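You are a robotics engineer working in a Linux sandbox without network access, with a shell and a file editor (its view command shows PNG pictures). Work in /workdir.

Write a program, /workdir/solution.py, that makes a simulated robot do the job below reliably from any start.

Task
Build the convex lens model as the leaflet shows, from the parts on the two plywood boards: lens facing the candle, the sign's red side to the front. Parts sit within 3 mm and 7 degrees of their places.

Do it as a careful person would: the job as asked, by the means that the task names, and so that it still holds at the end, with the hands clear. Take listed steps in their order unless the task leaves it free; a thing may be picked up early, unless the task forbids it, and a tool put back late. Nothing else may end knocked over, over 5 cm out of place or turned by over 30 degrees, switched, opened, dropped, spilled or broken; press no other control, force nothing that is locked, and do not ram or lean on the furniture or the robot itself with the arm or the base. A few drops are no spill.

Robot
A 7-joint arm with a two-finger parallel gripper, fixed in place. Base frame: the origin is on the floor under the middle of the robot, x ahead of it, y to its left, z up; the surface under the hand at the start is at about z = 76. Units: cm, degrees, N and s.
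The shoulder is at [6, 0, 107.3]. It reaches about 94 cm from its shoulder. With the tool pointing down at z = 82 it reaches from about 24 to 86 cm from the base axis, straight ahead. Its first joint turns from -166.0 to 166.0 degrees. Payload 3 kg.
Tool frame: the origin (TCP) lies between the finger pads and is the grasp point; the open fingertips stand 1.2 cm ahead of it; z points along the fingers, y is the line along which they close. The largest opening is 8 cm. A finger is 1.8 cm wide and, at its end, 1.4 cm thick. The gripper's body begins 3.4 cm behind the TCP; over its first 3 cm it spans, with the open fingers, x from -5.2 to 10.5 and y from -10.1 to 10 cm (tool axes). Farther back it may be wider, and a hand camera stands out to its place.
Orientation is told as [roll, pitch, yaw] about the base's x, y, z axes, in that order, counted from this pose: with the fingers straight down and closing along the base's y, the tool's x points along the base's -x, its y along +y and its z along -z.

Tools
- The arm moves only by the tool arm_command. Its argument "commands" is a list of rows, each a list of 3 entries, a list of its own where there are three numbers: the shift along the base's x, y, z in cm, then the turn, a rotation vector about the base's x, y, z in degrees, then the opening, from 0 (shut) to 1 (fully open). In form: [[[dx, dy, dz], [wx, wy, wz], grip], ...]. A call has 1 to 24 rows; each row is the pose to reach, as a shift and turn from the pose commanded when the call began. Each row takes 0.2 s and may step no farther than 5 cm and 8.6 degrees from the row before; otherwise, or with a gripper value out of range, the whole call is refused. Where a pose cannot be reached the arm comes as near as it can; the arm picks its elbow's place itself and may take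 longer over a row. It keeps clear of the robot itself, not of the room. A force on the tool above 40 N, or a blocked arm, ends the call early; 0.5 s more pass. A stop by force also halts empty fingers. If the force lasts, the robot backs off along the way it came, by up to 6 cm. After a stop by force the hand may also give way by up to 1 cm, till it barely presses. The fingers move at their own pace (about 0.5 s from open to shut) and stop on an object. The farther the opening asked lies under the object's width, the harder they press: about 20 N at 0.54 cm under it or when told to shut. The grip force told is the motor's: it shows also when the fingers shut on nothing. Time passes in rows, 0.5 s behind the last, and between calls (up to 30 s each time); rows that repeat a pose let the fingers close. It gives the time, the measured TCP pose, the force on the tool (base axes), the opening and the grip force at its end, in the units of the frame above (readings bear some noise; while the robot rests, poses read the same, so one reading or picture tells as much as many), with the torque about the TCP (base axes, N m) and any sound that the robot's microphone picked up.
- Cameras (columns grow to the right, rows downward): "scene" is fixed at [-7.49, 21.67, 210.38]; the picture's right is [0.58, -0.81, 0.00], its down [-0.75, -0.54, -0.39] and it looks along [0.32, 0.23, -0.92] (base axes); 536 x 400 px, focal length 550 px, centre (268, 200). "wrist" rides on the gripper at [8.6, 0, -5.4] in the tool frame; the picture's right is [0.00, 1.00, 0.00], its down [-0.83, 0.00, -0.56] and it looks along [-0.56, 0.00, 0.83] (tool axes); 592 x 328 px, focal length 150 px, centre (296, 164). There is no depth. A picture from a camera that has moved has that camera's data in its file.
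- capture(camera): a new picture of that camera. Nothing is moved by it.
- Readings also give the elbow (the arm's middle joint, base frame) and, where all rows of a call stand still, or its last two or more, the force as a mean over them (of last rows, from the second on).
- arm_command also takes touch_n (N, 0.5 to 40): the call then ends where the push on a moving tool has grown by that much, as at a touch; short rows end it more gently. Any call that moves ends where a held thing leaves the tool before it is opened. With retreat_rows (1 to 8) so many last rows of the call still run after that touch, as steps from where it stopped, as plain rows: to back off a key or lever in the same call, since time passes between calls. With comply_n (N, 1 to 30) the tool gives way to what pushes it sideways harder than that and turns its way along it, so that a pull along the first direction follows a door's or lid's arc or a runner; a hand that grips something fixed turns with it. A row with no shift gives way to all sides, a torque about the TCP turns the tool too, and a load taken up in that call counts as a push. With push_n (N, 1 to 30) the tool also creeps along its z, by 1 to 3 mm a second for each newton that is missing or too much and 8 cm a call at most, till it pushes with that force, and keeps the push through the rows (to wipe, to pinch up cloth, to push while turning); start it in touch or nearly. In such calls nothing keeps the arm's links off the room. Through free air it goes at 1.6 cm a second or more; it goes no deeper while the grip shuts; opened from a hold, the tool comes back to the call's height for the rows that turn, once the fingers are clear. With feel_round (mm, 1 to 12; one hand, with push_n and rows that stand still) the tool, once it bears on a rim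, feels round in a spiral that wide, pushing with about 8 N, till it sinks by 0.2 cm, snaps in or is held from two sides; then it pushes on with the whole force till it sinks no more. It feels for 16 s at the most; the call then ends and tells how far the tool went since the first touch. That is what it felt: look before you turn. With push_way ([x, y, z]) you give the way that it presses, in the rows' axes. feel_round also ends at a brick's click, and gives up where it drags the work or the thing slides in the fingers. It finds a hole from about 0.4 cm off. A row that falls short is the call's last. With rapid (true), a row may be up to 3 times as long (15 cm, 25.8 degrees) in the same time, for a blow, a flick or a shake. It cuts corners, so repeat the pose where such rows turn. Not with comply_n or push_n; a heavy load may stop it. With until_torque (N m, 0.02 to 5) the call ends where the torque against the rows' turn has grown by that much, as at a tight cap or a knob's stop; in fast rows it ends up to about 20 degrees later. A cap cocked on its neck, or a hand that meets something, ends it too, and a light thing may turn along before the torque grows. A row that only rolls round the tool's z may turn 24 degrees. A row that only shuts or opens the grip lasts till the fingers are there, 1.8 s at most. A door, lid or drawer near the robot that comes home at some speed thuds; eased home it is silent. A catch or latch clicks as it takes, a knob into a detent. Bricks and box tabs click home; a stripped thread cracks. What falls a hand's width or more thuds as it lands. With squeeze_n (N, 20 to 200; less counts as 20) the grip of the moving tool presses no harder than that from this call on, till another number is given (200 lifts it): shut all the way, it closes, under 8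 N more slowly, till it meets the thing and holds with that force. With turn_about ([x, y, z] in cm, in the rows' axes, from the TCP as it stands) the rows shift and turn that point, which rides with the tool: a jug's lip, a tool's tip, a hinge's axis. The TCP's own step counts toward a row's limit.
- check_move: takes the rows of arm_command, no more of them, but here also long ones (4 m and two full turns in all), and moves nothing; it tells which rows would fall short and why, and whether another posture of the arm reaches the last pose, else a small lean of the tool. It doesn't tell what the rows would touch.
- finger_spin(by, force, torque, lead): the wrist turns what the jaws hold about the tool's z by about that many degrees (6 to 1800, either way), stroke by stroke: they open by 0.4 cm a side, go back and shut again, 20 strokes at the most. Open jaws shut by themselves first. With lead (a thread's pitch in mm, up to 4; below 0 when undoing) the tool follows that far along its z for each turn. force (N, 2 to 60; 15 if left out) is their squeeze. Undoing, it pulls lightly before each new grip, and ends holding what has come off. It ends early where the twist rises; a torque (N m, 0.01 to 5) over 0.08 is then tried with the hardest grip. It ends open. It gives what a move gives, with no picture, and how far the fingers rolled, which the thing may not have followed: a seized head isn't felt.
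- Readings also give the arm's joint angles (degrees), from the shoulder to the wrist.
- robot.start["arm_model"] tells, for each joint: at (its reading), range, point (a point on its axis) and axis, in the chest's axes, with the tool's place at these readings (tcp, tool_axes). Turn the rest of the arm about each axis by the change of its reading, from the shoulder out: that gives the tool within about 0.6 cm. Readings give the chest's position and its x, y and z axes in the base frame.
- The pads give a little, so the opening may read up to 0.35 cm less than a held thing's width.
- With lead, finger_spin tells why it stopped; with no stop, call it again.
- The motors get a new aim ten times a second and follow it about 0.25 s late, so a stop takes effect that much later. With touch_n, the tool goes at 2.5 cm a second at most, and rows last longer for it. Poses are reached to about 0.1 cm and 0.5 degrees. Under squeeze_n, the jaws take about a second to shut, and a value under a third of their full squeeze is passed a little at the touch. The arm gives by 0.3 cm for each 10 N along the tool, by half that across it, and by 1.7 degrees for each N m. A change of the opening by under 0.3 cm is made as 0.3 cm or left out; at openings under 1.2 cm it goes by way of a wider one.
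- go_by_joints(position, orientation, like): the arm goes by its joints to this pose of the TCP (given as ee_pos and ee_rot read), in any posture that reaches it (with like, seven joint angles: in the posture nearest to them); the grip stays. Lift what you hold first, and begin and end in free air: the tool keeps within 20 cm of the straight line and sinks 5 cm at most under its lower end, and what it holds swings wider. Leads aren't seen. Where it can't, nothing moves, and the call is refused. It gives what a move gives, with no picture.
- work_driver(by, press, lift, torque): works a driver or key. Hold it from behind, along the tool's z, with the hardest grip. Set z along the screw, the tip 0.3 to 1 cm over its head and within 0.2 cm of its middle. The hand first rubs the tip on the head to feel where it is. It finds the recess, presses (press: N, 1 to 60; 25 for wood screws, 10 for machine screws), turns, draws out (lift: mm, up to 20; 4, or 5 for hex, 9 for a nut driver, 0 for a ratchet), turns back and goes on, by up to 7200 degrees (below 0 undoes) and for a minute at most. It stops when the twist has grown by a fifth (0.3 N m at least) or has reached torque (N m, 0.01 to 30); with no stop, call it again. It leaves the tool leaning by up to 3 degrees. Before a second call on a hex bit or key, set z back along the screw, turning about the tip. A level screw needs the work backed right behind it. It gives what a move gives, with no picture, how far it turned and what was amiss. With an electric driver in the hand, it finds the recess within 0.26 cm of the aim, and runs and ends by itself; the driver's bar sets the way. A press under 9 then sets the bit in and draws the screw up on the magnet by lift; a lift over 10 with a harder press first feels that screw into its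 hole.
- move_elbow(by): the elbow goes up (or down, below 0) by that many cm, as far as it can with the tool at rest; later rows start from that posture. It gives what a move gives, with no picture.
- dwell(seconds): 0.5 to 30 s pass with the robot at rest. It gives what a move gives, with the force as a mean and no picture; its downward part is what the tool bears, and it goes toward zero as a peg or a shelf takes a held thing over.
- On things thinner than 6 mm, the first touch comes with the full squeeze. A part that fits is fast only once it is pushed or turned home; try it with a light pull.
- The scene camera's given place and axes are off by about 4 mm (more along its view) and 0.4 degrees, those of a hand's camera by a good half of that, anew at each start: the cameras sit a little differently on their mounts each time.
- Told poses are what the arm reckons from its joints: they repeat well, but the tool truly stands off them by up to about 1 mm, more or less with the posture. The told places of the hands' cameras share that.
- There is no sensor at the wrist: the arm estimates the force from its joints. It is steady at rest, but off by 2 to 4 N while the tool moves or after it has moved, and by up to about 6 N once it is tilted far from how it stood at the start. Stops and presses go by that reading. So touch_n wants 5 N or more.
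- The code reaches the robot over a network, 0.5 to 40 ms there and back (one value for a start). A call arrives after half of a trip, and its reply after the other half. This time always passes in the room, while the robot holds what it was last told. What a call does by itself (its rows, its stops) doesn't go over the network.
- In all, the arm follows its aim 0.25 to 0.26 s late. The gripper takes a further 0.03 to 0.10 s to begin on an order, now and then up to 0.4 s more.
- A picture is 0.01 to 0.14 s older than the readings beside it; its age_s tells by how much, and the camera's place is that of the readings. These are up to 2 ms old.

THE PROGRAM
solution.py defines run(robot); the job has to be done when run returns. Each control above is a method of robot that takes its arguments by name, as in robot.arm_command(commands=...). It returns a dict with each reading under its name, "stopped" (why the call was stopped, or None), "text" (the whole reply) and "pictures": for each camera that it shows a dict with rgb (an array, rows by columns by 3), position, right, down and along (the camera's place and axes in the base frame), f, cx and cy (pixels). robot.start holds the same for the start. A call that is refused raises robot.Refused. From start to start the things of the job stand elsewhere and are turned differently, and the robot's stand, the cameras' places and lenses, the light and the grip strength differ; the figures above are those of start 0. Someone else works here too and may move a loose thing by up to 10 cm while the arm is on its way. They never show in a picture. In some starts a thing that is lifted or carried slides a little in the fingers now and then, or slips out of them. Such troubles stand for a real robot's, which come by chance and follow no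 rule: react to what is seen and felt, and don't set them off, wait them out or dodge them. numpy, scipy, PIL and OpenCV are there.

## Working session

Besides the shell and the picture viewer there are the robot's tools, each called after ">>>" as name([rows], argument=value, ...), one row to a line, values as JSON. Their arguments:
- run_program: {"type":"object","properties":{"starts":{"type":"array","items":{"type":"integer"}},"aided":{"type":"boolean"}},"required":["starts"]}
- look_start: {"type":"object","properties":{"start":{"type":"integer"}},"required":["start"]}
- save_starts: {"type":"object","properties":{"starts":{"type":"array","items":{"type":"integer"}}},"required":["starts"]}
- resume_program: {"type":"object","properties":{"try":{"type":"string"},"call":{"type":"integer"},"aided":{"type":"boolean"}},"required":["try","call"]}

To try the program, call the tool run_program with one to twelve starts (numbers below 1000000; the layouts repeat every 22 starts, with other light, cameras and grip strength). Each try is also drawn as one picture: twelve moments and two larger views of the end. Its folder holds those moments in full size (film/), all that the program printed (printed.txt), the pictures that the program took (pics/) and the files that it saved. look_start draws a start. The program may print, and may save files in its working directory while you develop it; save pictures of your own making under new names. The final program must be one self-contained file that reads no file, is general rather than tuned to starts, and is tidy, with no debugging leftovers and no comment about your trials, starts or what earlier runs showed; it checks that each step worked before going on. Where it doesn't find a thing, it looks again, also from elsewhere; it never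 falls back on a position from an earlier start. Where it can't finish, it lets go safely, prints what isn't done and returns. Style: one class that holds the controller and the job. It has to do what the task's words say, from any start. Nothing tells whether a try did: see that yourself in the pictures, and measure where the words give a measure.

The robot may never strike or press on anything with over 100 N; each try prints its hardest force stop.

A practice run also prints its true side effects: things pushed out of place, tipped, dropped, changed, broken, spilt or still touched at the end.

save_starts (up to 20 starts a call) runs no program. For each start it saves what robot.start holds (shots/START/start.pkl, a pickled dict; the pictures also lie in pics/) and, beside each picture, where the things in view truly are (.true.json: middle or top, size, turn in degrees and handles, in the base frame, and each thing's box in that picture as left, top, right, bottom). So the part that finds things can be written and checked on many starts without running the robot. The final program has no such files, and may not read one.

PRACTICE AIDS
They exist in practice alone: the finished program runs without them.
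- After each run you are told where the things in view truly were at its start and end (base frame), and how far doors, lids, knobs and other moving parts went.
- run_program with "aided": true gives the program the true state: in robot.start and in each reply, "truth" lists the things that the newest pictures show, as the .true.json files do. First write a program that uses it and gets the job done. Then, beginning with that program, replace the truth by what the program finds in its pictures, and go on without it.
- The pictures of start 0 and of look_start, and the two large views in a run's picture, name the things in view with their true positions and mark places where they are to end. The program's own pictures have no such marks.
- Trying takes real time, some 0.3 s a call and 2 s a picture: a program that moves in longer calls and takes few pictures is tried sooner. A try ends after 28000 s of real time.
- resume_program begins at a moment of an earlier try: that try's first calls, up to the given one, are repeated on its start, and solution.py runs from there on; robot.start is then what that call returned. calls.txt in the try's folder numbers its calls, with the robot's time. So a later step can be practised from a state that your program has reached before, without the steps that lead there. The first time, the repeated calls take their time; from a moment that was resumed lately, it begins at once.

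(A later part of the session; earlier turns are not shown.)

>>> run_program(starts=[1079,1067,1085,1086,1087,1088,1089,1090,1091,1092,1093,1094], aided=true)

```text
start 1079: the program ran to its end; ended at 889 s after 401 calls; force stops 0; side effects: none; picture: runs/040_start1079/film.png
truly, at the start (base frame, cm): lens model base middle [29.6, 45.8, 77.8], turned -48.0 degrees; slotted block middle [6.3, 84.6, 77.2], turned 97.0 degrees; slotted block middle [18.2, 70.1, 77.2], turned -58.0 degrees; white screen board middle [11.2, 72.1, 82.1], turned -66.0 degrees; red title sign middle [6.3, 69.9, 78.9], turned -66.0 degrees; slit paper cup middle [60.9, 16.9, 80.8], turned -163.0 degrees; round glass lens middle [45.3, 23.5, 78.9], turned -135.0 degrees; green bottle cap middle [48.4, 19.9, 78.5], turned -105.0 degrees; yellow candle middle [51.3, 16.6, 80.0], turned 135.0 degrees; lens parts board middle [51.3, 23.7, 76.8], turned -45.0 degrees; lens model leaflet middle [62.3, 49.1, 90.8], turned -50.0 degrees
truly, at the end (base frame, cm): lens model base middle [29.6, 45.8, 77.8], turned -48.0 degrees; slotted block middle [22.1, 59.3, 79.1], turned -49.0 degrees; slotted block middle [17.0, 54.7, 79.1], turned -49.0 degrees; white screen board middle [19.5, 57.1, 84.8], turned -139.0 degrees; red title sign middle [30.4, 37.6, 79.8], turned -48.0 degrees; slit paper cup middle [29.2, 46.2, 82.2], turned 42.0 degrees; round glass lens middle [29.3, 46.3, 86.7], turned -138.0 degrees; green bottle cap middle [39.0, 35.4, 78.7], turned 95.0 degrees; yellow candle middle [39.0, 35.5, 81.7], turned 65.0 degrees
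truly, parts that move: lighter trigger slides from 0 (shut) to 8 (open) mm: -0 at the start, -0 to -0 on the way, -0 at the end; matchbox tray slides from 0 (shut) to 98 (open) mm: 0 at the start, 0 to 0 on the way, 0 at the end
The model is built.

start 1067: the program ran to its end; ended at 757 s after 354 calls; force stops 0; side effects: none; picture: runs/040_start1067/film.png
truly, at the start (base frame, cm): lens model base middle [32.4, 49.2, 77.8], turned -52.0 degrees; slotted block middle [18.8, 68.2, 79.2], turned -25.0 degrees; slotted block middle [2.3, 75.7, 79.2], turned -27.0 degrees; white screen board middle [14.3, 76.3, 82.1], turned -41.0 degrees; red title sign middle [10.8, 72.3, 78.9], turned -41.0 degrees; slit paper cup middle [63.1, 30.6, 80.8], turned -159.0 degrees; round glass lens middle [48.2, 24.7, 78.9], turned -144.0 degrees; green bottle cap middle [55.7, 21.2, 78.5], turned 43.0 degrees; yellow candle middle [52.9, 17.0, 80.0], turned 126.0 degrees; lens parts board middle [54.0, 24.0, 76.8], turned -54.0 degrees; lens model leaflet middle [66.6, 55.4, 90.8], turned -47.0 degrees
truly, at the end (base frame, cm): lens model base middle [32.4, 49.2, 77.8], turned -52.0 degrees; slotted block middle [20.6, 58.9, 79.1], turned 129.0 degrees; slotted block middle [26.0, 63.1, 79.1], turned -52.0 degrees; white screen board middle [23.4, 60.9, 84.8], turned -142.0 degrees; red title sign middle [32.5, 40.9, 79.8], turned -52.0 degrees; slit paper cup middle [32.1, 49.5, 82.2], turned 39.0 degrees; round glass lens middle [32.1, 49.4, 86.7], turned 42.0 degrees; green bottle cap middle [40.9, 38.1, 78.7], turned 85.0 degrees; yellow candle middle [40.9, 38.2, 81.7], turned -143.0 degrees
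truly, parts that move: lighter trigger slides from 0 (shut) to 8 (open) mm: -0 at the start, -0 to -0 on the way, -0 at the end; matchbox tray slides from 0 (shut) to 98 (open) mm: 0 at the start, 0 to 0 on the way, 0 at the end
The model is built.

start 1085: the program ran to its end; ended at 1071 s after 495 calls; force stops 0; side effects: none; picture: runs/040_start1085/film.png
truly, at the start (base frame, cm): lens model base middle [38.7, 55.1, 77.8], turned -57.0 degrees; slotted block middle [3.8, 79.2, 79.2], turned 23.0 degrees; slotted block middle [22.8, 76.4, 77.2], turned 9.0 degrees; white screen board middle [12.6, 77.4, 82.1], turned -40.0 degrees; red title sign middle [9.2, 73.4, 78.9], turned -40.0 degrees; slit paper cup middle [59.7, 32.8, 81.4], turned 10.0 degrees; round glass lens middle [50.8, 27.4, 78.9], turned -147.0 degrees; green bottle cap middle [59.8, 15.5, 77.6], turned 59.0 degrees; yellow candle middle [55.2, 19.5, 80.0], turned 123.0 degrees; lens parts board middle [56.6, 26.4, 76.8], turned -57.0 degrees
truly, at the end (base frame, cm): lens model base middle [38.7, 55.1, 77.8], turned -57.0 degrees; slotted block middle [33.4, 69.5, 79.1], turned 122.0 degrees; slotted block middle [27.7, 65.8, 79.1], turned 122.0 degrees; white screen board middle [30.4, 67.8, 84.8], turned -147.0 degrees; red title sign middle [38.0, 46.8, 79.8], turned -57.0 degrees; slit paper cup middle [38.4, 55.4, 82.2], turned -146.0 degrees; round glass lens middle [38.4, 55.3, 86.7], turned -148.0 degrees; green bottle cap middle [46.3, 43.3, 78.7], turned -155.0 degrees; yellow candle middle [46.3, 43.3, 81.7], turned 139.0 degrees
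truly, parts that move: lighter trigger slides from 0 (shut) to 8 (open) mm: -0 at the start, -0 to -0 on the way, -0 at the end; matchbox tray slides from 0 (shut) to 98 (open) mm: 0 at the start, 0 to 0 on the way, 0 at the end
The model is built.

start 1086: the program ran to its end; ended at 440 s after 196 calls; force stops 0; side effects: none; picture: runs/040_start1086/film.png
truly, at the start (base frame, cm): lens model base middle [38.4, 48.2, 77.8], turned -34.0 degrees; slotted block middle [4.3, 64.0, 79.2], turned -44.0 degrees; slotted block middle [10.0, 52.3, 77.2], turned -110.0 degrees; white screen board middle [9.9, 69.7, 82.1], turned -44.0 degrees; red title sign middle [6.2, 65.9, 78.9], turned -44.0 degrees; slit paper cup middle [59.5, 27.1, 81.4], turned -10.0 degrees; round glass lens middle [51.4, 21.3, 78.9], turned -145.0 degrees; green bottle cap middle [61.0, 16.9, 78.5], turned 125.0 degrees; yellow candle middle [56.1, 13.5, 80.0], turned 125.0 degrees; screen parts board middle [5.9, 65.5, 76.8], turned -44.0 degrees
truly, at the end (base frame, cm): lens model base middle [38.4, 48.2, 77.8], turned -34.0 degrees; slotted block middle [24.1, 53.8, 79.1], turned 147.0 degrees; slotted block middle [27.8, 59.4, 79.1], turned -33.0 degrees; white screen board middle [26.0, 56.6, 84.8], turned -124.0 degrees; red title sign middle [6.2, 65.9, 78.9], turned -44.0 degrees; slit paper cup middle [59.3, 27.0, 81.4], turned -10.0 degrees; round glass lens middle [51.4, 21.3, 78.9], turned -145.0 degrees; green bottle cap middle [61.0, 16.9, 78.5], turned 125.0 degrees; yellow candle middle [56.1, 13.5, 80.0], turned 125.0 degrees
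truly, parts that move: lighter trigger slides from 0 (shut) to 8 (open) mm: -0 at the start, -0 to -0 on the way, -0 at the end; matchbox tray slides from 0 (shut) to 98 (open) mm: 0 at the start, 0 to 0 on the way, 0 at the end
Not in place: cup, lens, cap, candle, sign

start 1087: the program ran to its end; ended at 696 s after 316 calls; force stops 0; side effects: none; picture: runs/040_start1087/film.png
truly, at the start (base frame, cm): lens model base middle [42.2, 53.5, 77.8], turned -46.0 degrees; slotted block middle [13.4, 82.5, 79.2], turned -73.0 degrees; slotted block middle [17.3, 67.3, 79.2], turned -41.0 degrees; white screen board middle [24.0, 82.2, 82.1], turned -53.0 degrees; red title sign middle [19.7, 79.0, 78.9], turned -53.0 degrees; slit paper cup middle [74.3, 27.0, 81.4], turned -80.0 degrees; round glass lens middle [58.8, 28.8, 78.9], turned -132.0 degrees; green bottle cap middle [55.4, 30.8, 78.5], turned 65.0 degrees; yellow candle middle [65.1, 22.3, 80.0], turned 138.0 degrees
truly, at the end (base frame, cm): lens model base middle [42.2, 53.5, 77.8], turned -46.0 degrees; slotted block middle [34.2, 66.7, 79.1], turned -45.0 degrees; slotted block middle [29.4, 61.9, 79.1], turned -45.0 degrees; white screen board middle [31.9, 64.2, 84.8], turned -135.0 degrees; red title sign middle [43.3, 45.3, 79.8], turned -46.0 degrees; slit paper cup middle [41.9, 53.9, 82.2], turned -136.0 degrees; round glass lens middle [41.9, 53.9, 86.7], turned 44.0 degrees; green bottle cap middle [51.9, 43.4, 78.7], turned 65.0 degrees; yellow candle middle [51.9, 43.4, 81.7], turned -101.0 degrees
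truly, parts that move: lighter trigger slides from 0 (shut) to 8 (open) mm: -0 at the start, -0 to -0 on the way, -0 at the end; matchbox tray slides from 0 (shut) to 98 (open) mm: 0 at the start, 0 to 0 on the way, 0 at the end
The model is built.

start 1088: the program ran to its end; ended at 798 s after 349 calls; force stops 0; side effects: none; picture: runs/040_start1088/film.png
truly, at the start (base frame, cm): lens model base middle [43.3, 65.0, 77.8], turned -47.0 degrees; slotted block middle [6.4, 76.4, 79.2], turned -173.0 degrees; slotted block middle [11.4, 69.3, 77.2], turned 57.0 degrees; white screen board middle [17.7, 86.3, 82.1], turned -37.0 degrees; red title sign middle [14.5, 82.0, 78.9], turned -37.0 degrees; slit paper cup middle [59.8, 41.3, 81.4], turned 64.0 degrees; round glass lens middle [52.8, 32.8, 78.9], turned -130.0 degrees; green bottle cap middle [70.3, 38.6, 77.5], turned 141.0 degrees; yellow candle middle [59.3, 26.5, 80.0], turned 140.0 degrees; lens parts board middle [58.6, 33.6, 76.8], turned -40.0 degrees
truly, at the end (base frame, cm): lens model base middle [43.3, 65.0, 77.8], turned -47.0 degrees; slotted block middle [35.4, 78.2, 79.1], turned 133.0 degrees; slotted block middle [30.5, 73.6, 79.1], turned 132.0 degrees; white screen board middle [32.9, 75.9, 84.8], turned -137.0 degrees; red title sign middle [44.2, 56.8, 79.8], turned -47.0 degrees; slit paper cup middle [42.9, 65.3, 82.2], turned -136.0 degrees; round glass lens middle [42.9, 65.3, 86.7], turned -136.0 degrees; green bottle cap middle [52.8, 54.8, 78.7], turned -127.0 degrees; yellow candle middle [52.8, 54.8, 81.7], turned -116.0 degrees
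truly, parts that move: lighter trigger slides from 0 (shut) to 8 (open) mm: -0 at the start, -0 to -0 on the way, -0 at the end
The model is built.

start 1089: the program ran to its end; ended at 666 s after 318 calls; force stops 0; side effects: none; picture: runs/040_start1089/film.png
truly, at the start (base frame, cm): lens model base middle [32.4, 49.2, 77.8], turned -52.0 degrees; slotted block middle [18.8, 68.2, 79.2], turned -25.0 degrees; slotted block middle [2.3, 75.7, 79.2], turned -27.0 degrees; white screen board middle [14.3, 76.3, 82.1], turned -41.0 degrees; red title sign middle [10.8, 72.3, 78.9], turned -41.0 degrees; slit paper cup middle [63.1, 30.6, 80.8], turned -159.0 degrees; round glass lens middle [48.2, 24.7, 78.9], turned -144.0 degrees; green bottle cap middle [55.7, 21.2, 78.5], turned 43.0 degrees; yellow candle middle [52.9, 17.0, 80.0], turned 126.0 degrees; lens parts board middle [54.0, 24.0, 76.8], turned -54.0 degrees
truly, at the end (base frame, cm): lens model base middle [32.4, 49.2, 77.8], turned -52.0 degrees; slotted block middle [20.6, 58.9, 79.1], turned 127.0 degrees; slotted block middle [26.0, 63.1, 79.1], turned -53.0 degrees; white screen board middle [23.4, 60.9, 84.8], turned 37.0 degrees; red title sign middle [32.5, 40.9, 79.8], turned -52.0 degrees; slit paper cup middle [32.2, 49.6, 82.2], turned -142.0 degrees; round glass lens middle [32.2, 49.5, 86.7], turned 37.0 degrees; green bottle cap middle [41.0, 38.1, 78.7], turned 3.0 degrees; yellow candle middle [41.1, 38.2, 81.7], turned -6.0 degrees
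truly, parts that move: lighter trigger slides from 0 (shut) to 8 (open) mm: -0 at the start, -0 to -0 on the way, -0 at the end; matchbox tray slides from 0 (shut) to 98 (open) mm: 0 at the start, 0 to 0 on the way, 0 at the end
The model is built.

start 1090: the program ran to its end; ended at 1019 s after 458 calls; force stops 0; side effects: none; picture: runs/040_start1090/film.png
truly, at the start (base frame, cm): lens model base middle [28.8, 51.5, 77.8], turned -44.0 degrees; slotted block middle [7.5, 65.6, 77.2], turned -37.0 degrees; slotted block middle [-0.3, 66.6, 79.2], turned -53.0 degrees; white screen board middle [4.7, 81.1, 82.1], turned -44.0 degrees; red title sign middle [1.1, 77.3, 78.9], turned -44.0 degrees; slit paper cup middle [50.7, 37.4, 81.4], turned 17.0 degrees; round glass lens middle [42.5, 27.3, 78.9], turned -129.0 degrees; green bottle cap middle [34.9, 24.0, 77.5], turned 137.0 degrees; yellow candle middle [49.0, 21.0, 80.0], turned 141.0 degrees; lens parts board middle [48.4, 28.1, 76.8], turned -39.0 degrees; lens model leaflet middle [62.3, 57.7, 90.8], turned -44.0 degrees
truly, at the end (base frame, cm): lens model base middle [28.8, 51.5, 77.8], turned -44.0 degrees; slotted block middle [20.5, 64.5, 79.1], turned 135.0 degrees; slotted block middle [15.7, 59.6, 79.1], turned -45.0 degrees; white screen board middle [18.1, 62.0, 84.8], turned -135.0 degrees; red title sign middle [29.9, 43.3, 79.8], turned -44.0 degrees; slit paper cup middle [28.4, 51.9, 82.2], turned -134.0 degrees; round glass lens middle [28.3, 51.8, 86.7], turned 47.0 degrees; green bottle cap middle [38.8, 41.8, 78.7], turned 162.0 degrees; yellow candle middle [38.8, 41.8, 81.7], turned 122.0 degrees
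truly, parts that move: lighter trigger slides from 0 (shut) to 8 (open) mm: -0 at the start, -0 to -0 on the way, -0 at the end; matchbox tray slides from 0 (shut) to 98 (open) mm: 0 at the start, 0 to 0 on the way, 0 at the end
The model is built.

start 1091: the program ran to its end; ended at 784 s after 346 calls; force stops 0; side effects: none; picture: runs/040_start1091/film.png
truly, at the start (base frame, cm): lens model base middle [32.3, 55.4, 77.8], turned -60.0 degrees; slotted block middle [10.5, 68.2, 79.2], turned -46.0 degrees; slotted block middle [17.5, 77.4, 77.2], turned 129.0 degrees; white screen board middle [9.0, 78.8, 82.1], turned -52.0 degrees; red title sign middle [4.8, 75.6, 78.9], turned -52.0 degrees; slit paper cup middle [60.4, 32.3, 81.4], turned 13.0 degrees; round glass lens middle [46.0, 27.6, 78.9], turned -127.0 degrees; green bottle cap middle [54.0, 25.4, 78.5], turned 145.0 degrees; yellow candle middle [52.8, 21.7, 80.0], turned 143.0 degrees; lens parts board middle [51.8, 28.7, 76.8], turned -37.0 degrees
truly, at the end (base frame, cm): lens model base middle [32.3, 55.4, 77.8], turned -60.0 degrees; slotted block middle [27.7, 70.1, 79.1], turned 121.0 degrees; slotted block middle [21.9, 66.7, 79.1], turned -60.0 degrees; white screen board middle [24.8, 68.4, 84.8], turned -150.0 degrees; red title sign middle [31.2, 47.2, 79.8], turned -60.0 degrees; slit paper cup middle [31.9, 55.8, 82.2], turned -150.0 degrees; round glass lens middle [31.9, 55.9, 86.7], turned -146.0 degrees; green bottle cap middle [39.2, 43.3, 78.7], turned -77.0 degrees; yellow candle middle [39.2, 43.3, 81.7], turned 38.0 degrees
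truly, parts that move: lighter trigger slides from 0 (shut) to 8 (open) mm: -0 at the start, -0 to -0 on the way, -0 at the end; matchbox tray slides from 0 (shut) to 98 (open) mm: 0 at the start, 0 to 0 on the way, 0 at the end
The model is built.

start 1092: the program ran to its end; ended at 627 s after 280 calls; force stops 0; side effects: none; picture: runs/040_start1092/film.png
truly, at the start (base frame, cm): lens model base middle [47.4, 57.4, 77.8], turned -34.0 degrees; slotted block middle [28.6, 73.4, 79.2], turned 132.0 degrees; slotted block middle [11.1, 79.5, 79.2], turned -111.0 degrees; white screen board middle [23.7, 81.3, 82.1], turned -39.0 degrees; red title sign middle [20.3, 77.2, 78.9], turned -39.0 degrees; slit paper cup middle [66.7, 37.7, 81.4], turned -62.0 degrees; round glass lens middle [58.3, 29.9, 78.9], turned -139.0 degrees; green bottle cap middle [70.1, 25.6, 78.5], turned -144.0 degrees; yellow candle middle [63.7, 22.7, 80.0], turned 131.0 degrees
truly, at the end (base frame, cm): lens model base middle [47.4, 57.4, 77.8], turned -34.0 degrees; slotted block middle [33.1, 63.0, 79.1], turned -33.0 degrees; slotted block middle [36.8, 68.6, 79.1], turned -33.0 degrees; white screen board middle [34.9, 65.7, 84.8], turned -123.0 degrees; red title sign middle [50.0, 49.6, 79.8], turned -34.0 degrees; slit paper cup middle [46.9, 57.7, 82.2], turned -124.0 degrees; round glass lens middle [47.0, 57.8, 86.7], turned 55.0 degrees; green bottle cap middle [58.9, 49.6, 78.7], turned -80.0 degrees; yellow candle middle [58.9, 49.6, 81.7], turned 19.0 degrees; lens parts board middle [64.1, 29.8, 76.8], turned -49.0 degrees
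truly, parts that move: lighter trigger slides from 0 (shut) to 8 (open) mm: -0 at the start, -0 to -0 on the way, -0 at the end; matchbox tray slides from 0 (shut) to 98 (open) mm: 0 at the start, 0 to 0 on the way, 0 at the end
The model is built.

start 1093: the program ran to its end; ended at 697 s after 318 calls; force stops 0; side effects: none; picture: runs/040_start1093/film.png
truly, at the start (base frame, cm): lens model base middle [40.5, 56.9, 77.8], turned -44.0 degrees; slotted block middle [8.9, 79.5, 79.2], turned -112.0 degrees; slotted block middle [18.4, 68.9, 79.2], turned -168.0 degrees; white screen board middle [20.1, 79.5, 82.1], turned -43.0 degrees; red title sign middle [16.5, 75.6, 78.9], turned -43.0 degrees; slit paper cup middle [61.5, 42.9, 81.4], turned 133.0 degrees; round glass lens middle [55.6, 32.5, 78.9], turned -133.0 degrees; green bottle cap middle [75.0, 34.5, 77.7], turned 81.0 degrees; yellow candle middle [61.8, 25.9, 80.0], turned 137.0 degrees; lens parts board middle [61.5, 32.9, 76.8], turned -43.0 degrees
truly, at the end (base frame, cm): lens model base middle [40.5, 56.9, 77.8], turned -44.0 degrees; slotted block middle [27.4, 65.0, 79.1], turned 137.0 degrees; slotted block middle [32.1, 69.9, 79.1], turned 136.0 degrees; white screen board middle [29.6, 67.3, 84.8], turned 46.0 degrees; red title sign middle [41.6, 48.7, 79.8], turned -44.0 degrees; slit paper cup middle [40.2, 57.3, 82.2], turned 46.0 degrees; round glass lens middle [40.1, 57.4, 86.7], turned 37.0 degrees; green bottle cap middle [50.6, 47.2, 78.7], turned 58.0 degrees; yellow candle middle [50.6, 47.2, 81.7], turned -78.0 degrees
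truly, parts that move: lighter trigger slides from 0 (shut) to 8 (open) mm: -0 at the start, -0 to -0 on the way, -0 at the end
The model is built.

start 1094: the program ran to its end; ended at 827 s after 390 calls; force stops 0; side effects: none; picture: runs/040_start1094/film.png
truly, at the start (base frame, cm): lens model base middle [47.5, 50.7, 77.8], turned -40.0 degrees; slotted block middle [15.0, 75.0, 79.2], turned -156.0 degrees; slotted block middle [24.2, 70.1, 79.2], turned 74.0 degrees; white screen board middle [31.0, 77.7, 82.1], turned -45.0 degrees; red title sign middle [27.3, 74.0, 78.9], turned -45.0 degrees; slit paper cup middle [67.9, 34.4, 81.4], turned 24.0 degrees; round glass lens middle [63.4, 23.4, 78.9], turned -122.0 degrees; green bottle cap middle [72.1, 24.9, 78.5], turned -34.0 degrees; yellow candle middle [70.6, 18.0, 80.0], turned 148.0 degrees; lens parts board middle [69.1, 24.9, 76.8], turned -32.0 degrees
truly, at the end (base frame, cm): lens model base middle [47.5, 50.7, 77.8], turned -40.0 degrees; slotted block middle [38.2, 63.0, 79.1], turned -41.0 degrees; slotted block middle [33.8, 57.8, 79.1], turned 139.0 degrees; white screen board middle [36.1, 60.4, 84.8], turned -131.0 degrees; red title sign middle [49.4, 42.6, 79.8], turned -40.0 degrees; slit paper cup middle [47.1, 51.2, 82.2], turned 50.0 degrees; round glass lens middle [47.2, 51.1, 86.7], turned 54.0 degrees; green bottle cap middle [58.2, 41.8, 78.7], turned 22.0 degrees; yellow candle middle [58.2, 41.8, 81.7], turned 149.0 degrees
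truly, parts that move: lighter trigger slides from 0 (shut) to 8 (open) mm: -0 at the start, -0 to -0 on the way, -0 at the end; matchbox tray slides from 0 (shut) to 98 (open) mm: 0 at the start, 0 to 0 on the way, 0 at the end
The model is built.
```

```bash
cd /workdir && python verdict.py 040; tail -60 runs/040_start1086/log.txt | cut -c1-220
```

```text
040_start1067 ('757', '150') L 9 | scr 2.6mm t2 y0, len 2.5mm t4 y0 | redo sc sc le ca  | ['things have moved round the first ']  
040_start1079 ('889', '184') L 12 |  | redo sc  | []  
040_start1085 ('1071', '188') L 17 | len 2.3mm t1 y0 | redo sc le  | ["the second block didn't come up", "the screen doesn't go into its pla", "the cup didn't come up"]  
040_start1086 ('440', '102') L 4 | cup 302.8mm t0 y24, len 312.9mm t0 y0, cap 259.1mm t0 y0, can 275.9mm t0 y0, sig 432.3mm t0 y-10 | redo  | ["the cup didn't come up", "the cup didn't come up", "the cup didn't come up", "the cup didn't come up"] NOT DONE 
040_start1087 ('696', '138') L 10 |  | redo  | []  
040_start1088 ('798', '144') L 10 |  | redo  | []  
040_start1089 ('666', '130') L 9 | scr 2.4mm t2 y-1 | redo sc  | []  
040_start1090 ('1019', '218') L 13 | sig 1.2mm t4 y0 | redo  | ['the arm stopped on its way: stoppe', 'the arm stopped on its way: stoppe', "the second block doesn't go into i", 'the arm stopped on its way: stoppe']  
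040_start1091 ('784', '153') L 10 | len 1.6mm t5 y0 | redo  | []  
040_start1092 ('627', '124') L 8 |  | redo  | []  
040_start1093 ('696', '133') L 9 | len 1.4mm t5 y0 | redo  | []  
040_start1094 ('827', '163') L 14 | len 1.0mm t5 y0 | redo le  | ["the first block didn't come up"]  
320  measure base [40] True 0.85 d[ 0.3  0.2 -0.5]mm r[-0.   0.  -0.1]
320  measure first block [40] True 0.49 d[0.2 0.1 0. ]mm r[-0.   0.  -0.1]
320  measure second block [40] True 0.70 d[ 0.  -0.3  0. ]mm r[0.  0.  0.1]
324    true in hand [0.01 0.   3.12] noted [-0.03 -0.02  2.99]
324  held screen [41] d[ 0.  -0.4  0. ]mm r[ 0. -0. -0.] w 0.26
324  measure base [41] True 0.84 d[ 0.3 -0.1  0. ]mm r[-0.   0.   0.1]
324  measure first block [41] True 0.55 d[-0.2 -0.  -0. ]mm r[ 0.  -0.  -0.1]
324  measure second block [41] True 0.74 d[-0.   0.2  0. ]mm r[ 0.  0. -0.]
331  LOWER screen from d[-0.1  0.3 18.2]mm r[0.1 0.  0.2] -> d[0.  0.7 1. ]mm r[0.1 0.1 0.1] left 0.10 F [0.4 2.  4.3]
344  measure base [42] True 0.92 d[-0.4 -0.  -0.2]mm r[-0.  -0.  -0.1]
349  measure base [42, 43] True 0.88 d[-0.1 -0.   0.1]mm r[0. 0. 0.]
357  measure base [42, 43, 44] True 0.86 d[ 0.2 -0.1  0.1]mm r[-0.  0. -0.]
361  measure base [42, 43, 44, 45] True 0.85 d[-0.1  0.  -0. ]mm r[-0.  0. -0.]
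361  measure screen [42, 43, 44, 45] True 0.71 d[ 0.2  0.2 -1.7]mm r[-0.3  0.7 -1.5]
361  measure first block [42, 43, 44, 45] True 0.56 d[-0.7  0.1 -0. ]mm r[-0.   0.   0.4]
361  measure second block [42, 43, 44, 45] True 0.63 d[ 1.  -0.1  0. ]mm r[-0.   0.   0.4]
361 INSPECT screen True [0.07 1.04] [-0.03  0.06 -0.  ]
370  locate cup [46] 12 [59.64 27.08 77.65] h170.5 t0.0 seat0 ['0.52/0.60', '0.21/0.65']
377  locate cup [46, 47] 2.5 [59.57 27.08 77.68] h-9.5 t0.1 seat0 ['1.03/1.23', '0.18/1.25']
377 PLAN cup [59.57 27.08 77.68] h-9.5 t0.1 tool tilt 0.0 grip [0. 0. 7.] station None
383  measure cup [48] True 0.89 d[-0.4 -0.1  0.1]mm r[-0.  0. -0.]
388  measure cup [48, 49] True 0.84 d[-0.6 -0.2  0.3]mm r[-0.1  0.1  0.1]
390    STOP stopped in row 5: the held thing left the too [-0.2, 0.9, 0.3] None w 4.98
391  picked w 4.98 5.0
393    STOP stopped in row 9: the held thing left the too [-0.7, 0.2, -1.0] None w 4.98
393 TROUBLE the cup didn't come up
396    STOP stopped in row 3: the held thing left the too [-0.7, -0.6, -2.0] None w 4.98
396 TROUBLE the cup didn't come up
398    STOP stopped in row 4: the held thing left the too [0.9, 0.6, -1.8] None w 4.98
398 TROUBLE the cup didn't come up
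400    STOP stopped in row 3: the held thing left the too [0.0, 1.1, -1.6] None w 4.98
400 TROUBLE the cup didn't come up
402    STOP stopped in row 3: the held thing left the too [0.4, 0.1, -2.1] None w 4.98
402 TROUBLE the cup didn't come up
405    STOP stopped in row 4: the held thing left the too [-0.6, -0.1, -2.7] None w 4.98
405 TROUBLE the cup didn't come up
407    STOP stopped in row 4: the held thing left the too [-1.0, 0.2, -1.3] None w 4.98
407 TROUBLE the cup didn't come up
409    STOP stopped in row 4: the held thing left the too [0.2, 0.5, -0.2] None w 4.98
409 TROUBLE the cup didn't come up
411    STOP stopped in row 4: the held thing left the too [-1.2, 0.2, -1.5] None w 4.98
411 TROUBLE the cup didn't come up
414    STOP stopped in row 4: the held thing left the too [-0.1, 0.0, 0.3] None w 4.98
414 TROUBLE the cup didn't come up
416    STOP stopped in row 3: the held thing left the too [-0.9, 0.2, 0.8] None w 4.98
416 TROUBLE the cup didn't come up
418    STOP stopped in row 2: the held thing left the too [0.3, 1.0, -0.9] None w 4.98
418 TROUBLE the cup didn't come up
420    STOP stopped in row 3: the held thing left the too [-0.7, 0.7, -1.0] None w 4.98
420 TROUBLE the cup didn't come up
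420 TROUBLE the cup couldn't be set in its place
422    STOP stopped in row 2: the held thing left the too [-0.1, 0.2, -1.1] None w 4.98
422 TROUBLE the cup didn't come up
431    STOP stopped in row 18: touch;'s line, as far alon [0.1, 2.1, -0.1] None w 4.98
440 NOT DONE cup
440 NOT DONE lens
440 NOT DONE cap
440 NOT DONE candle
440 NOT DONE sign
440 END cpu 102 shots 51
```

View /workdir/runs/040_start1086/film.png

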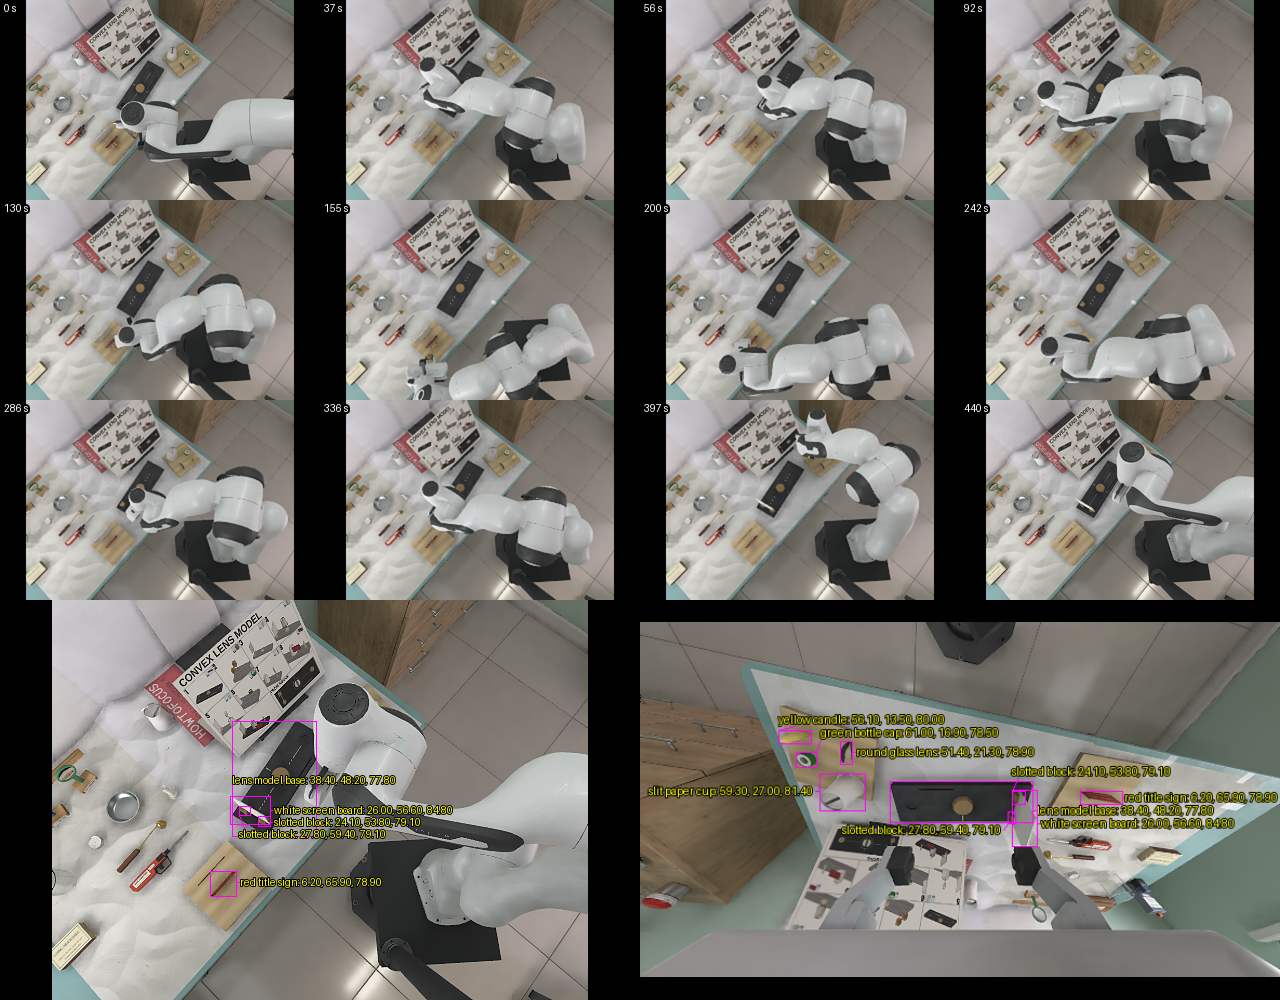

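```bash
cd /workdir && for r in 033 034 035 036 037 038 039 040; do echo $r $(cat runs/${r}_*/log.txt 2>/dev/null | grep -c "held thing left") ; done; for s in 1085 1090 1094; do echo == $s; grep -n -B3 -A4 "held thing left" runs/040_start$s/log.txt | cut -c1-170; done
```

```text
033 9
034 10
035 10
036 18
037 10
038 11
039 3
040 32
== 1085
57-279  measure second block [28] True 0.62 d[-0.3 -0.5  0. ]mm r[-0.  -0.   0.5]
58-284  measure second block [28, 29] True 0.76 d[-0.1 -0.3  0. ]mm r[ 0.  -0.   0.6]
59-288  picked w 2.38 18.3
60:291    STOP stopped in row 17: the held thing left the to [2.7, 0.7, 1.3] None w 1.36
61-291 TROUBLE the second block didn't come up
62-300  locate second block [30, 31] 28 [-5.77 76.45 77.64] h142.8 t180.0 seat0 ['1.59/2.39', '1.45/2.49']
63-300 SCOUT second block [-5.77 76.45 77.64] h142.8 t180.0 true [([33.3, 69.5, 79.1], 123.0, 0)]
64-313  locate second block [32] 12 [-7.01 85.45 77.72] h27.1 t180.0 seat0 ['1.32/1.60', '1.01/1.59']
--
179-667 PLAN cup [59.63 32.74 77.65] h-170.3 t0.3 tool tilt 0.0 grip [-0.  0.  7.] station None
180-676  measure cup [76] True 0.80 d[-0.2  0.1 -0.1]mm r[ 0.  -0.  -0.1]
181-680  measure cup [76, 77] True 0.76 d[-0.1 -0.1  0.5]mm r[ 0.1 -0.  -0.1]
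182:682    STOP stopped in row 3: the held thing left the too [-0.3, 0.3, -0.2] None w 4.96
183-684  picked w 5.03 2.4
184:685    STOP stopped in row 3: the held thing left the too [-0.2, 0.7, 0.0] None w 5.24
185-685 TROUBLE the cup didn't come up
186-695    true in hand [-0.01  0.02  4.1 ] noted [-0.04 -0.    3.12]
187-695  held cup [78] d[-0.   0.4  0.1]mm r[0. 0. 0.] w 5.0
188-703    STOP stopped in row 10: touch;'s line, as far alon [-0.7, 0.2, -0.2] None w 5.07
== 1090
25-152  picked w 2.38 20.7
26-156    true in hand [0.07 0.05 0.95] noted [0.   0.   0.83]
27-156  held block [15] d[ 0.1  0.  -0.1]mm r[-0.  0.  0.] w 2.38
28:159    STOP stopped in row 13: the held thing left the to [-0.3, 2.6, 2.6] None w 0.0
29:159 TROUBLE the arm stopped on its way: stopped in row 13: the held thing left the tool; the commanded pose is now the measured one
30-169  locate first block [16, 17] 28 [21.44 57.88 79.65] h61.5 t90.0 seat0 ['2.05/3.06', '1.50/3.02']
31-169 SCOUT first block [21.44 57.88 79.65] h61.5 t90.0 true [([21.5, 57.9, 79.6], -119.0, 90)]
32-184  locate first block [18] 12 [21.42 57.84 79.71] h61.1 t90.0 seat0 ['1.26/1.44', '0.91/1.44']
33-191  locate first block [18, 19] 2.5 [21.48 57.86 79.67] h61.5 t90.0 seat0 ['2.49/3.06', '1.72/2.99']
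--
37-208  picked w 2.38 20.8
38-212    true in hand [0.1  0.05 0.93] noted [0.05 0.   0.84]
39-212  held block [22] d[ 0.  -0.5 -0.1]mm r[ 0.   0.1 -0. ] w 2.38
40:213    STOP stopped in row 3: the held thing left the too [1.7, 0.7, 1.7] None w 0.54
41:213 TROUBLE the arm stopped on its way: stopped in row 3: the held thing left the tool; the commanded pose is now the measured one
42-222  locate first block [23, 24] 28 [21.42 58.07 79.66] h62.9 t90.0 seat0 ['2.06/2.98', '1.57/2.64']
43-222 SCOUT first block [21.42 58.07 79.66] h62.9 t90.0 true [([21.5, 58.0, 79.6], -117.0, 90)]
44-238  locate first block [25] 12 [21.44 58.11 79.7 ] h-116.7 t90.0 seat0 ['1.10/1.31', '0.91/1.31']
45-246  locate first block [25, 26] 2.5 [21.44 58.06 79.65] h62.9 t90.0 seat0 ['2.24/2.92', '1.76/2.73']
--
196-700  picked w 3.03 20.3
197-704    true in hand [0.1  0.05 1.48] noted [-0.1   0.    1.37]
198-704  held cap [91] d[ 0.1  0.9 -0. ]mm r[ 0.   0.1 -0. ] w 2.96
199:705    STOP stopped in row 4: the held thing left the too [1.6, 1.7, 3.2] None w 1.73
200:705 TROUBLE the arm stopped on its way: stopped in row 4: the held thing left the tool; the commanded pose is now the measured one
201-713  locate cap [92, 93] 28 [31.98 22.28 76.91] h-161.3 t180.0 seat0 ['2.29/2.52', '0.94/2.06']
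202-713 SCOUT cap [31.98 22.28 76.91] h-161.3 t180.0 true [([32.1, 22.2, 76.9], 150.0, 180)]
203-726  locate cap [94] 12 [32.05 22.26 76.83] h-90.5 t180.0 seat0 ['1.06/1.20', '0.56/1.01']
204-730  locate cap [94, 95] 2.5 [32.05 22.27 76.84] h45.8 t180.0 seat0 ['2.07/2.39', '0.60/1.39']
== 1094
23-140  measure first block [13] True 0.59 d[ 0.5 -0.4 -0. ]mm r[0.  0.  0.2]
24-145  measure first block [13, 14] True 0.72 d[ 0.5 -0.3 -0. ]mm r[-0.   0.   0.7]
25-148  picked w 2.38 17.4
26:153    STOP stopped in row 18: the held thing left the to [-2.0, 0.1, 0.6] None w 0.0
27-153 TROUBLE the first block didn't come up
28-162  locate first block [15, 16] 28 [11.78 74.27 77.23] h-153.3 t90.0 seat0 ['1.64/2.31', '1.49/2.66']
29-162 SCOUT first block [11.78 74.27 77.23] h-153.3 t90.0 true [([11.8, 74.2, 77.2], 89.0, 90)]
30-176  locate first block [17] 12 [11.77 74.29 77.26] h102.8 t90.0 seat0 ['0.83/0.94', '0.75/1.29']
--
127-472 PLAN cup [67.85 34.5  77.69] h-155.5 t0.2 tool tilt 0.0 grip [-0. -0.  7.] station None
128-478  measure cup [60] True 0.86 d[ 0.1 -0.4  0.1]mm r[-0.1  0.  -0.2]
129-482  measure cup [60, 61] True 0.79 d[ 0.1 -0.7  0.4]mm r[-0.1  0.  -0.1]
130:484    STOP stopped in row 5: the held thing left the too [-0.8, -1.3, -0.8] None w 4.83
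131-485  picked w 5.07 3.9
132-489    true in hand [0.01 0.05 3.33] noted [ 0.03 -0.    3.15]
133-489  held cup [62] d[ 0.1 -0.2  0.2]mm r[ 0. -0. -0.] w 5.07
134-492    true in hand [0.01 0.01 3.33] noted [ 0.04 -0.02  3.17]
```

```bash
cd /workdir && ls runs/040_start1086/; sed -n '172,200p' runs/040_start1086/calls.txt | cut -c1-400; cat dev.py | head -120
```

```text
calls.txt
film
film.png
log.txt
pics
printed.txt
shots.pkl
solution.py
truths.pkl
172 402.3 s arm_command
173 403.6 s arm_command
174 404.6 s arm_command
175 405.9 s arm_command
176 406.9 s arm_command
177 408.2 s arm_command
178 409.1 s arm_command
179 410.4 s arm_command
180 411.4 s arm_command
181 412.7 s arm_command
182 413.7 s arm_command
183 415.0 s arm_command
184 415.9 s arm_command
185 417.2 s arm_command
186 417.8 s arm_command
187 419.1 s arm_command
188 420.0 s arm_command
189 421.3 s arm_command
190 421.9 s arm_command
191 427.2 s arm_command
192 431.4 s arm_command
193 433.3 s arm_command
194 436.2 s arm_command
195 440.1 s arm_command
196 440.2 s capture
import sys,pickle,time,traceback; sys.path.insert(0,'/workdir')
from main import *
np.set_printoptions(precision=2,suppress=True,linewidth=200)
def pv(p): return f"{p[:3,3].round(2)} h{heading(p):.1f} t{angle_between(p[:3,2],Z):.1f}"
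def dv(a,b,axes=None):
    A=np.eye(3) if axes is None else axes[:3,:3]
    return f"d{((b[:3,3]-a[:3,3])@A*10).round(1)}mm r{(turn_between(a,b)@A).round(1)}"
TRUE={'block':'slotted block','screen':'white screen board','sign':'red title sign','cup':'slit paper cup','lens':'round glass lens','cap':'green bottle cap','candle':'yellow candle'}
ALL=[None]+list(TARGETS.values())+list(STORED.values())+SPARE_SEATS['sign']+SPARE_SEATS['lens']
ALL=[x if x is None else x for x in ALL]
def sid(seat): return next(i for i,x in enumerate(ALL) if x is seat)
PROBES=[(90,35,16),(90,55,16),(135,40,17),(180,35,17),(180,55,16),(225,40,17),(270,55,16),(270,35,16),(315,40,17),(0,55,16),(0,35,17),(45,40,17),(0,0,17),(0,0,22)]
class Dev(LensModelBuilder):
    def __init__(s,robot):
        s.lines=[];s.shots=[];s.ags=[];s.cpu=time.process_time();super().__init__(robot)
        import os,json,re
        m=re.search(r'start(\d+)',os.getcwd()); s.hook=json.load(open('/workdir/hooks.json')).get(m.group(1),{}) if m else {}
    def follow(s,path):
        d=s.hook.get('drop',{})
        if s.held and s.held.name=='cup' and s.hook.get('lay',0):
            s.hook['lay']-=1; rng=np.random.default_rng(s.hook['seed']+s.hook['lay']); n=3000
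            at=carry(s.facing(),np.c_[rng.uniform(5,28,n),rng.uniform(5,14,n),np.full(n,3.)])
            P=shift(at)@turn(Z,rng.random(n)*360)@turn(Y,56)@shift(0,0,-3.8)@turn(Z,rng.random(n)*360)
            ok=np.isfinite(s.effort(s.held,P,invert(s.in_hand)))&(box_gaps(carry_boxes(P,s.held.shape.boxes),s.obstacles(),1).min(-1)>0)
            keep,s.hook['lay']=s.hook['lay'],0
            if ok.any():
                s.travel(P[ok.argmax()]@invert(s.in_hand)); s.hook['lay']=keep
                s.robot.arm_command(commands=[[[0,0,0],[0,0,0],1]]*8); s.opening=8; h,s.held=s.held,None; s.draw_back(); s.held=h; s.clench=8; s.reading['grasp_force']=0
                s.say('DROPPED',s.held.name,pv(s.tool()@s.in_hand)); raise RuntimeError('emulated drop')
        if s.held and s.held.name in d:
            f=d.pop(s.held.name); super().follow(path[:max(int(f*len(path)),1)])
            r=s.robot.arm_command(commands=[[[0,0,0],[0,0,0],min(1,(s.reading['width']+1.5)/8)]]*5)
            s.say('DROPPED',s.held.name,pv(s.tool()@s.in_hand)); raise RuntimeError('emulated drop')
        return super().follow(path)
    def lift(s,t):
        super().lift(t); d=s.hook.get('slide',{})
        if t.name in d: s.gripped=s.in_hand=shift(d.pop(t.name)*s.tool()[2,:3])@s.in_hand; s.say('SLIDE',t.name)
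    def scout(s,t,p):
        try: return super().scout(t,p)
        finally:
            tr=[x for sh in s.shots[-2:] for x in sh.get('truth') or [] if x['name']==TRUE.get(t.kind)]
            s.say('SCOUT',t.name,pv(t.pose),'true',[(x['centre'],x['yaw'],x['tilt']) for x in tr[:1]])
    def say(s,*a): s.lines.append(f"{s.reading['clock']:.0f} "+' '.join(map(str,a)))
    def view(s,shot):
        v=super().view(shot); v.id=len(s.shots)
        s.shots.append(dict(shot=shot,reading={k:x for k,x in s.reading.items() if k not in('pictures','truth')},poses={n:t.pose for n,t in s.things.items()},seats={n:sid(t.seat) for n,t in s.things.items()},held=s.held and s.held.name,in_hand=s.in_hand,gripped=s.gripped,mount=s.mount_error,table=s.table))
        return v
    def command(s,path,hold=0,**o):
        d=s.hook.get('fling',{})
        if s.held and d.get(s.held.name) and not o and len(path)>3:
            k=int(d[s.held.name].pop(0)*len(path)); poses=np.concatenate([path,path[-1:],path[-1:]])[:min(k+2,24)]
            rows=[[w.tolist(),v.tolist(),float(s.clench/8 if i<len(poses)-2 else min(1,(s.reading['width']+1.2)/8))] for i,(w,v) in enumerate(zip(poses[:,:3,3]-s.aim[:3,3],turn_between(s.aim,poses)))]
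            s.reading=s.robot.arm_command(commands=rows); s.aim=poses[-1]; s.clench=min(8,s.reading['width']+1.2) ; s.reading['grasp_force']=0
            s.say('DROPPED',s.held.name,pv(s.tool()@s.in_hand)); raise RuntimeError('emulated drop')
        r=super().command(path,hold,**o)
        if r or 'sound' in s.reading['text']: s.say('   STOP',(r or '').replace('the force on the tool changed by as much as was asked; the commanded pose now lies on the row','touch;')[:45],s.reading['force'],s.reading.get('sound'),'w',s.reading['width'])
        return r
    def locate(s,t,views,m,r,*a):
        f=super().locate(t,views,m,r,*a); s.say(' locate',t.name,[getattr(v,'id',-1) for v in views],r,pv(f[0].pose)+f' seat{sid(f[0].seat)}' if f else None,[f"{x.got:.2f}/{x.most:.2f}" for x in f[:2]]); return f
    def agreement(s,*a):
        s.ag=super().agreement(*a); s.ags=s.ags[-1:]+[round(s.ag,2)]; return s.ag
    def measure(s,t,views,*a,**k):
        p=t.pose;r=super().measure(t,views,*a,**k); s.say(' measure',t.name,[v.id for v in views],r,f"{s.ag:.2f}",dv(p,t.pose,s.base.pose)); return r
    def measure_held(s,v):
        p=s.gripped
        try: return super().measure_held(v)
        finally: s.say(' held',s.held.kind,[v.id],dv(p,s.in_hand),'w',s.reading['width'])
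    def touch_down(s,*a):
        r=super().touch_down(*a); s.say(' sag',round(r,2)); return r
    def plan(s,t,*a):
        way=super().plan(t,*a)
        if not way: s.say('PLAN',t.name,'none'); return way
        g,st=way.grip,(None if way.seat is a[0] else way.pose); s.say('PLAN',t.name,pv(t.pose),'tool tilt',angle_between((t.pose@g)[:3,2],-Z).round(),'grip',g[:3,3].round(1),'station',None if st is None else pv(st)); return way
    def pick(s,t,g):
        g=invert(t.pose)@shift(0,0,s.hook.get('slide',{}).get(t.name,0))@t.pose@g
        try: return super().pick(t,g)
        finally: s.say(' picked w',s.reading['width'],s.reading['grasp_force'])
    def lower(s,tool,*a):
        e=dv(tool,s.tool(),s.base.pose);f0=s.reading['force'];r=super().lower(tool,*a); s.say(' LOWER',s.held.kind,'from',e,'->',dv(tool,s.tool(),s.base.pose),f"left {r:.2f}",'F',np.subtract(s.reading['force'],f0).round(1)); return r
    def sits_well(s,t,*a):
        r=super().sits_well(t,*a)
        if t.seat is TARGETS[t.name]: s.say('INSPECT',t.name,r,np.round(s.misplacement(t),2),((invert(s.base.pose)@t.pose)[:3,3]-TARGETS[t.name].place[:3,3]).round(2))
        return r
    def check_model(s):
        s.say('CHECK'); return super().check_model()
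    def attempt(s,step,*a):
        try: step(*a)
        except (RuntimeError,s.robot.Refused) as t: s.say('TROUBLE',t); return False
        except Exception: s.say('TROUBLE bug'); s.lines.append(traceback.format_exc()[-900:]); return False
        return True
    def look(s):
        r=s.robot.capture(camera="wrist"); v=s.view(r["pictures"]["wrist"]); s.shots[-1]['truth']=tr=r.get('truth')
        if tr and s.held:
            c=[t for t in tr if t['name']==TRUE[s.held.kind]]
            if c:
                c=min(c,key=lambda t:np.linalg.norm(np.subtract(t['centre'],s.tool()[:3,3])))
                s.say('   true in hand',carry(invert(s.tool()),[c['centre']])[0],'noted',carry(s.in_hand,[{'cup':(0,0,3.8),'candle':(0,0,0)}.get(s.held.kind,(0,0,0))])[0])
        return v
    def wedge(s):
        if not getattr(s,'nowedge',False): super().wedge()
    def probe(s):
        t=s.things['screen']
        for state in (0,1):
            B=s.base.pose; c=carry(B,[(-15,0,6.4)])[0]; ids=[]
            for az,el,d in PROBES:
                w=B[:3,:3]@(turn(Z,az)@turn(Y,el))[:3,2]
                try: ids.append(s.look_at(c,d,w,subject=t).id)
                except RuntimeError as e: ids.append(-1)
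            s.say('PROBE',ids)
            if state==0:
                s.nowedge=True; s.find(t); s.bring(t,TARGETS['screen']); s.find(t)
    def assemble(s):
        if s.hook.get('probe'):
            s.hook['only']=PARTS[:3]; s.sits_well=lambda t,*a: t.seat is TARGETS[t.name] and s.misplacement(t)[0]<.45
            for n in PARTS: s.things[n].done=n not in s.hook['only']
            s.check_model=lambda: setattr(s,'checked',True)
            super().assemble(); return s.probe()
        if 'only' in s.hook:
            for n in PARTS: s.things[n].done=n not in s.hook['only']
            s.check_model=lambda: setattr(s,'checked',True)
```

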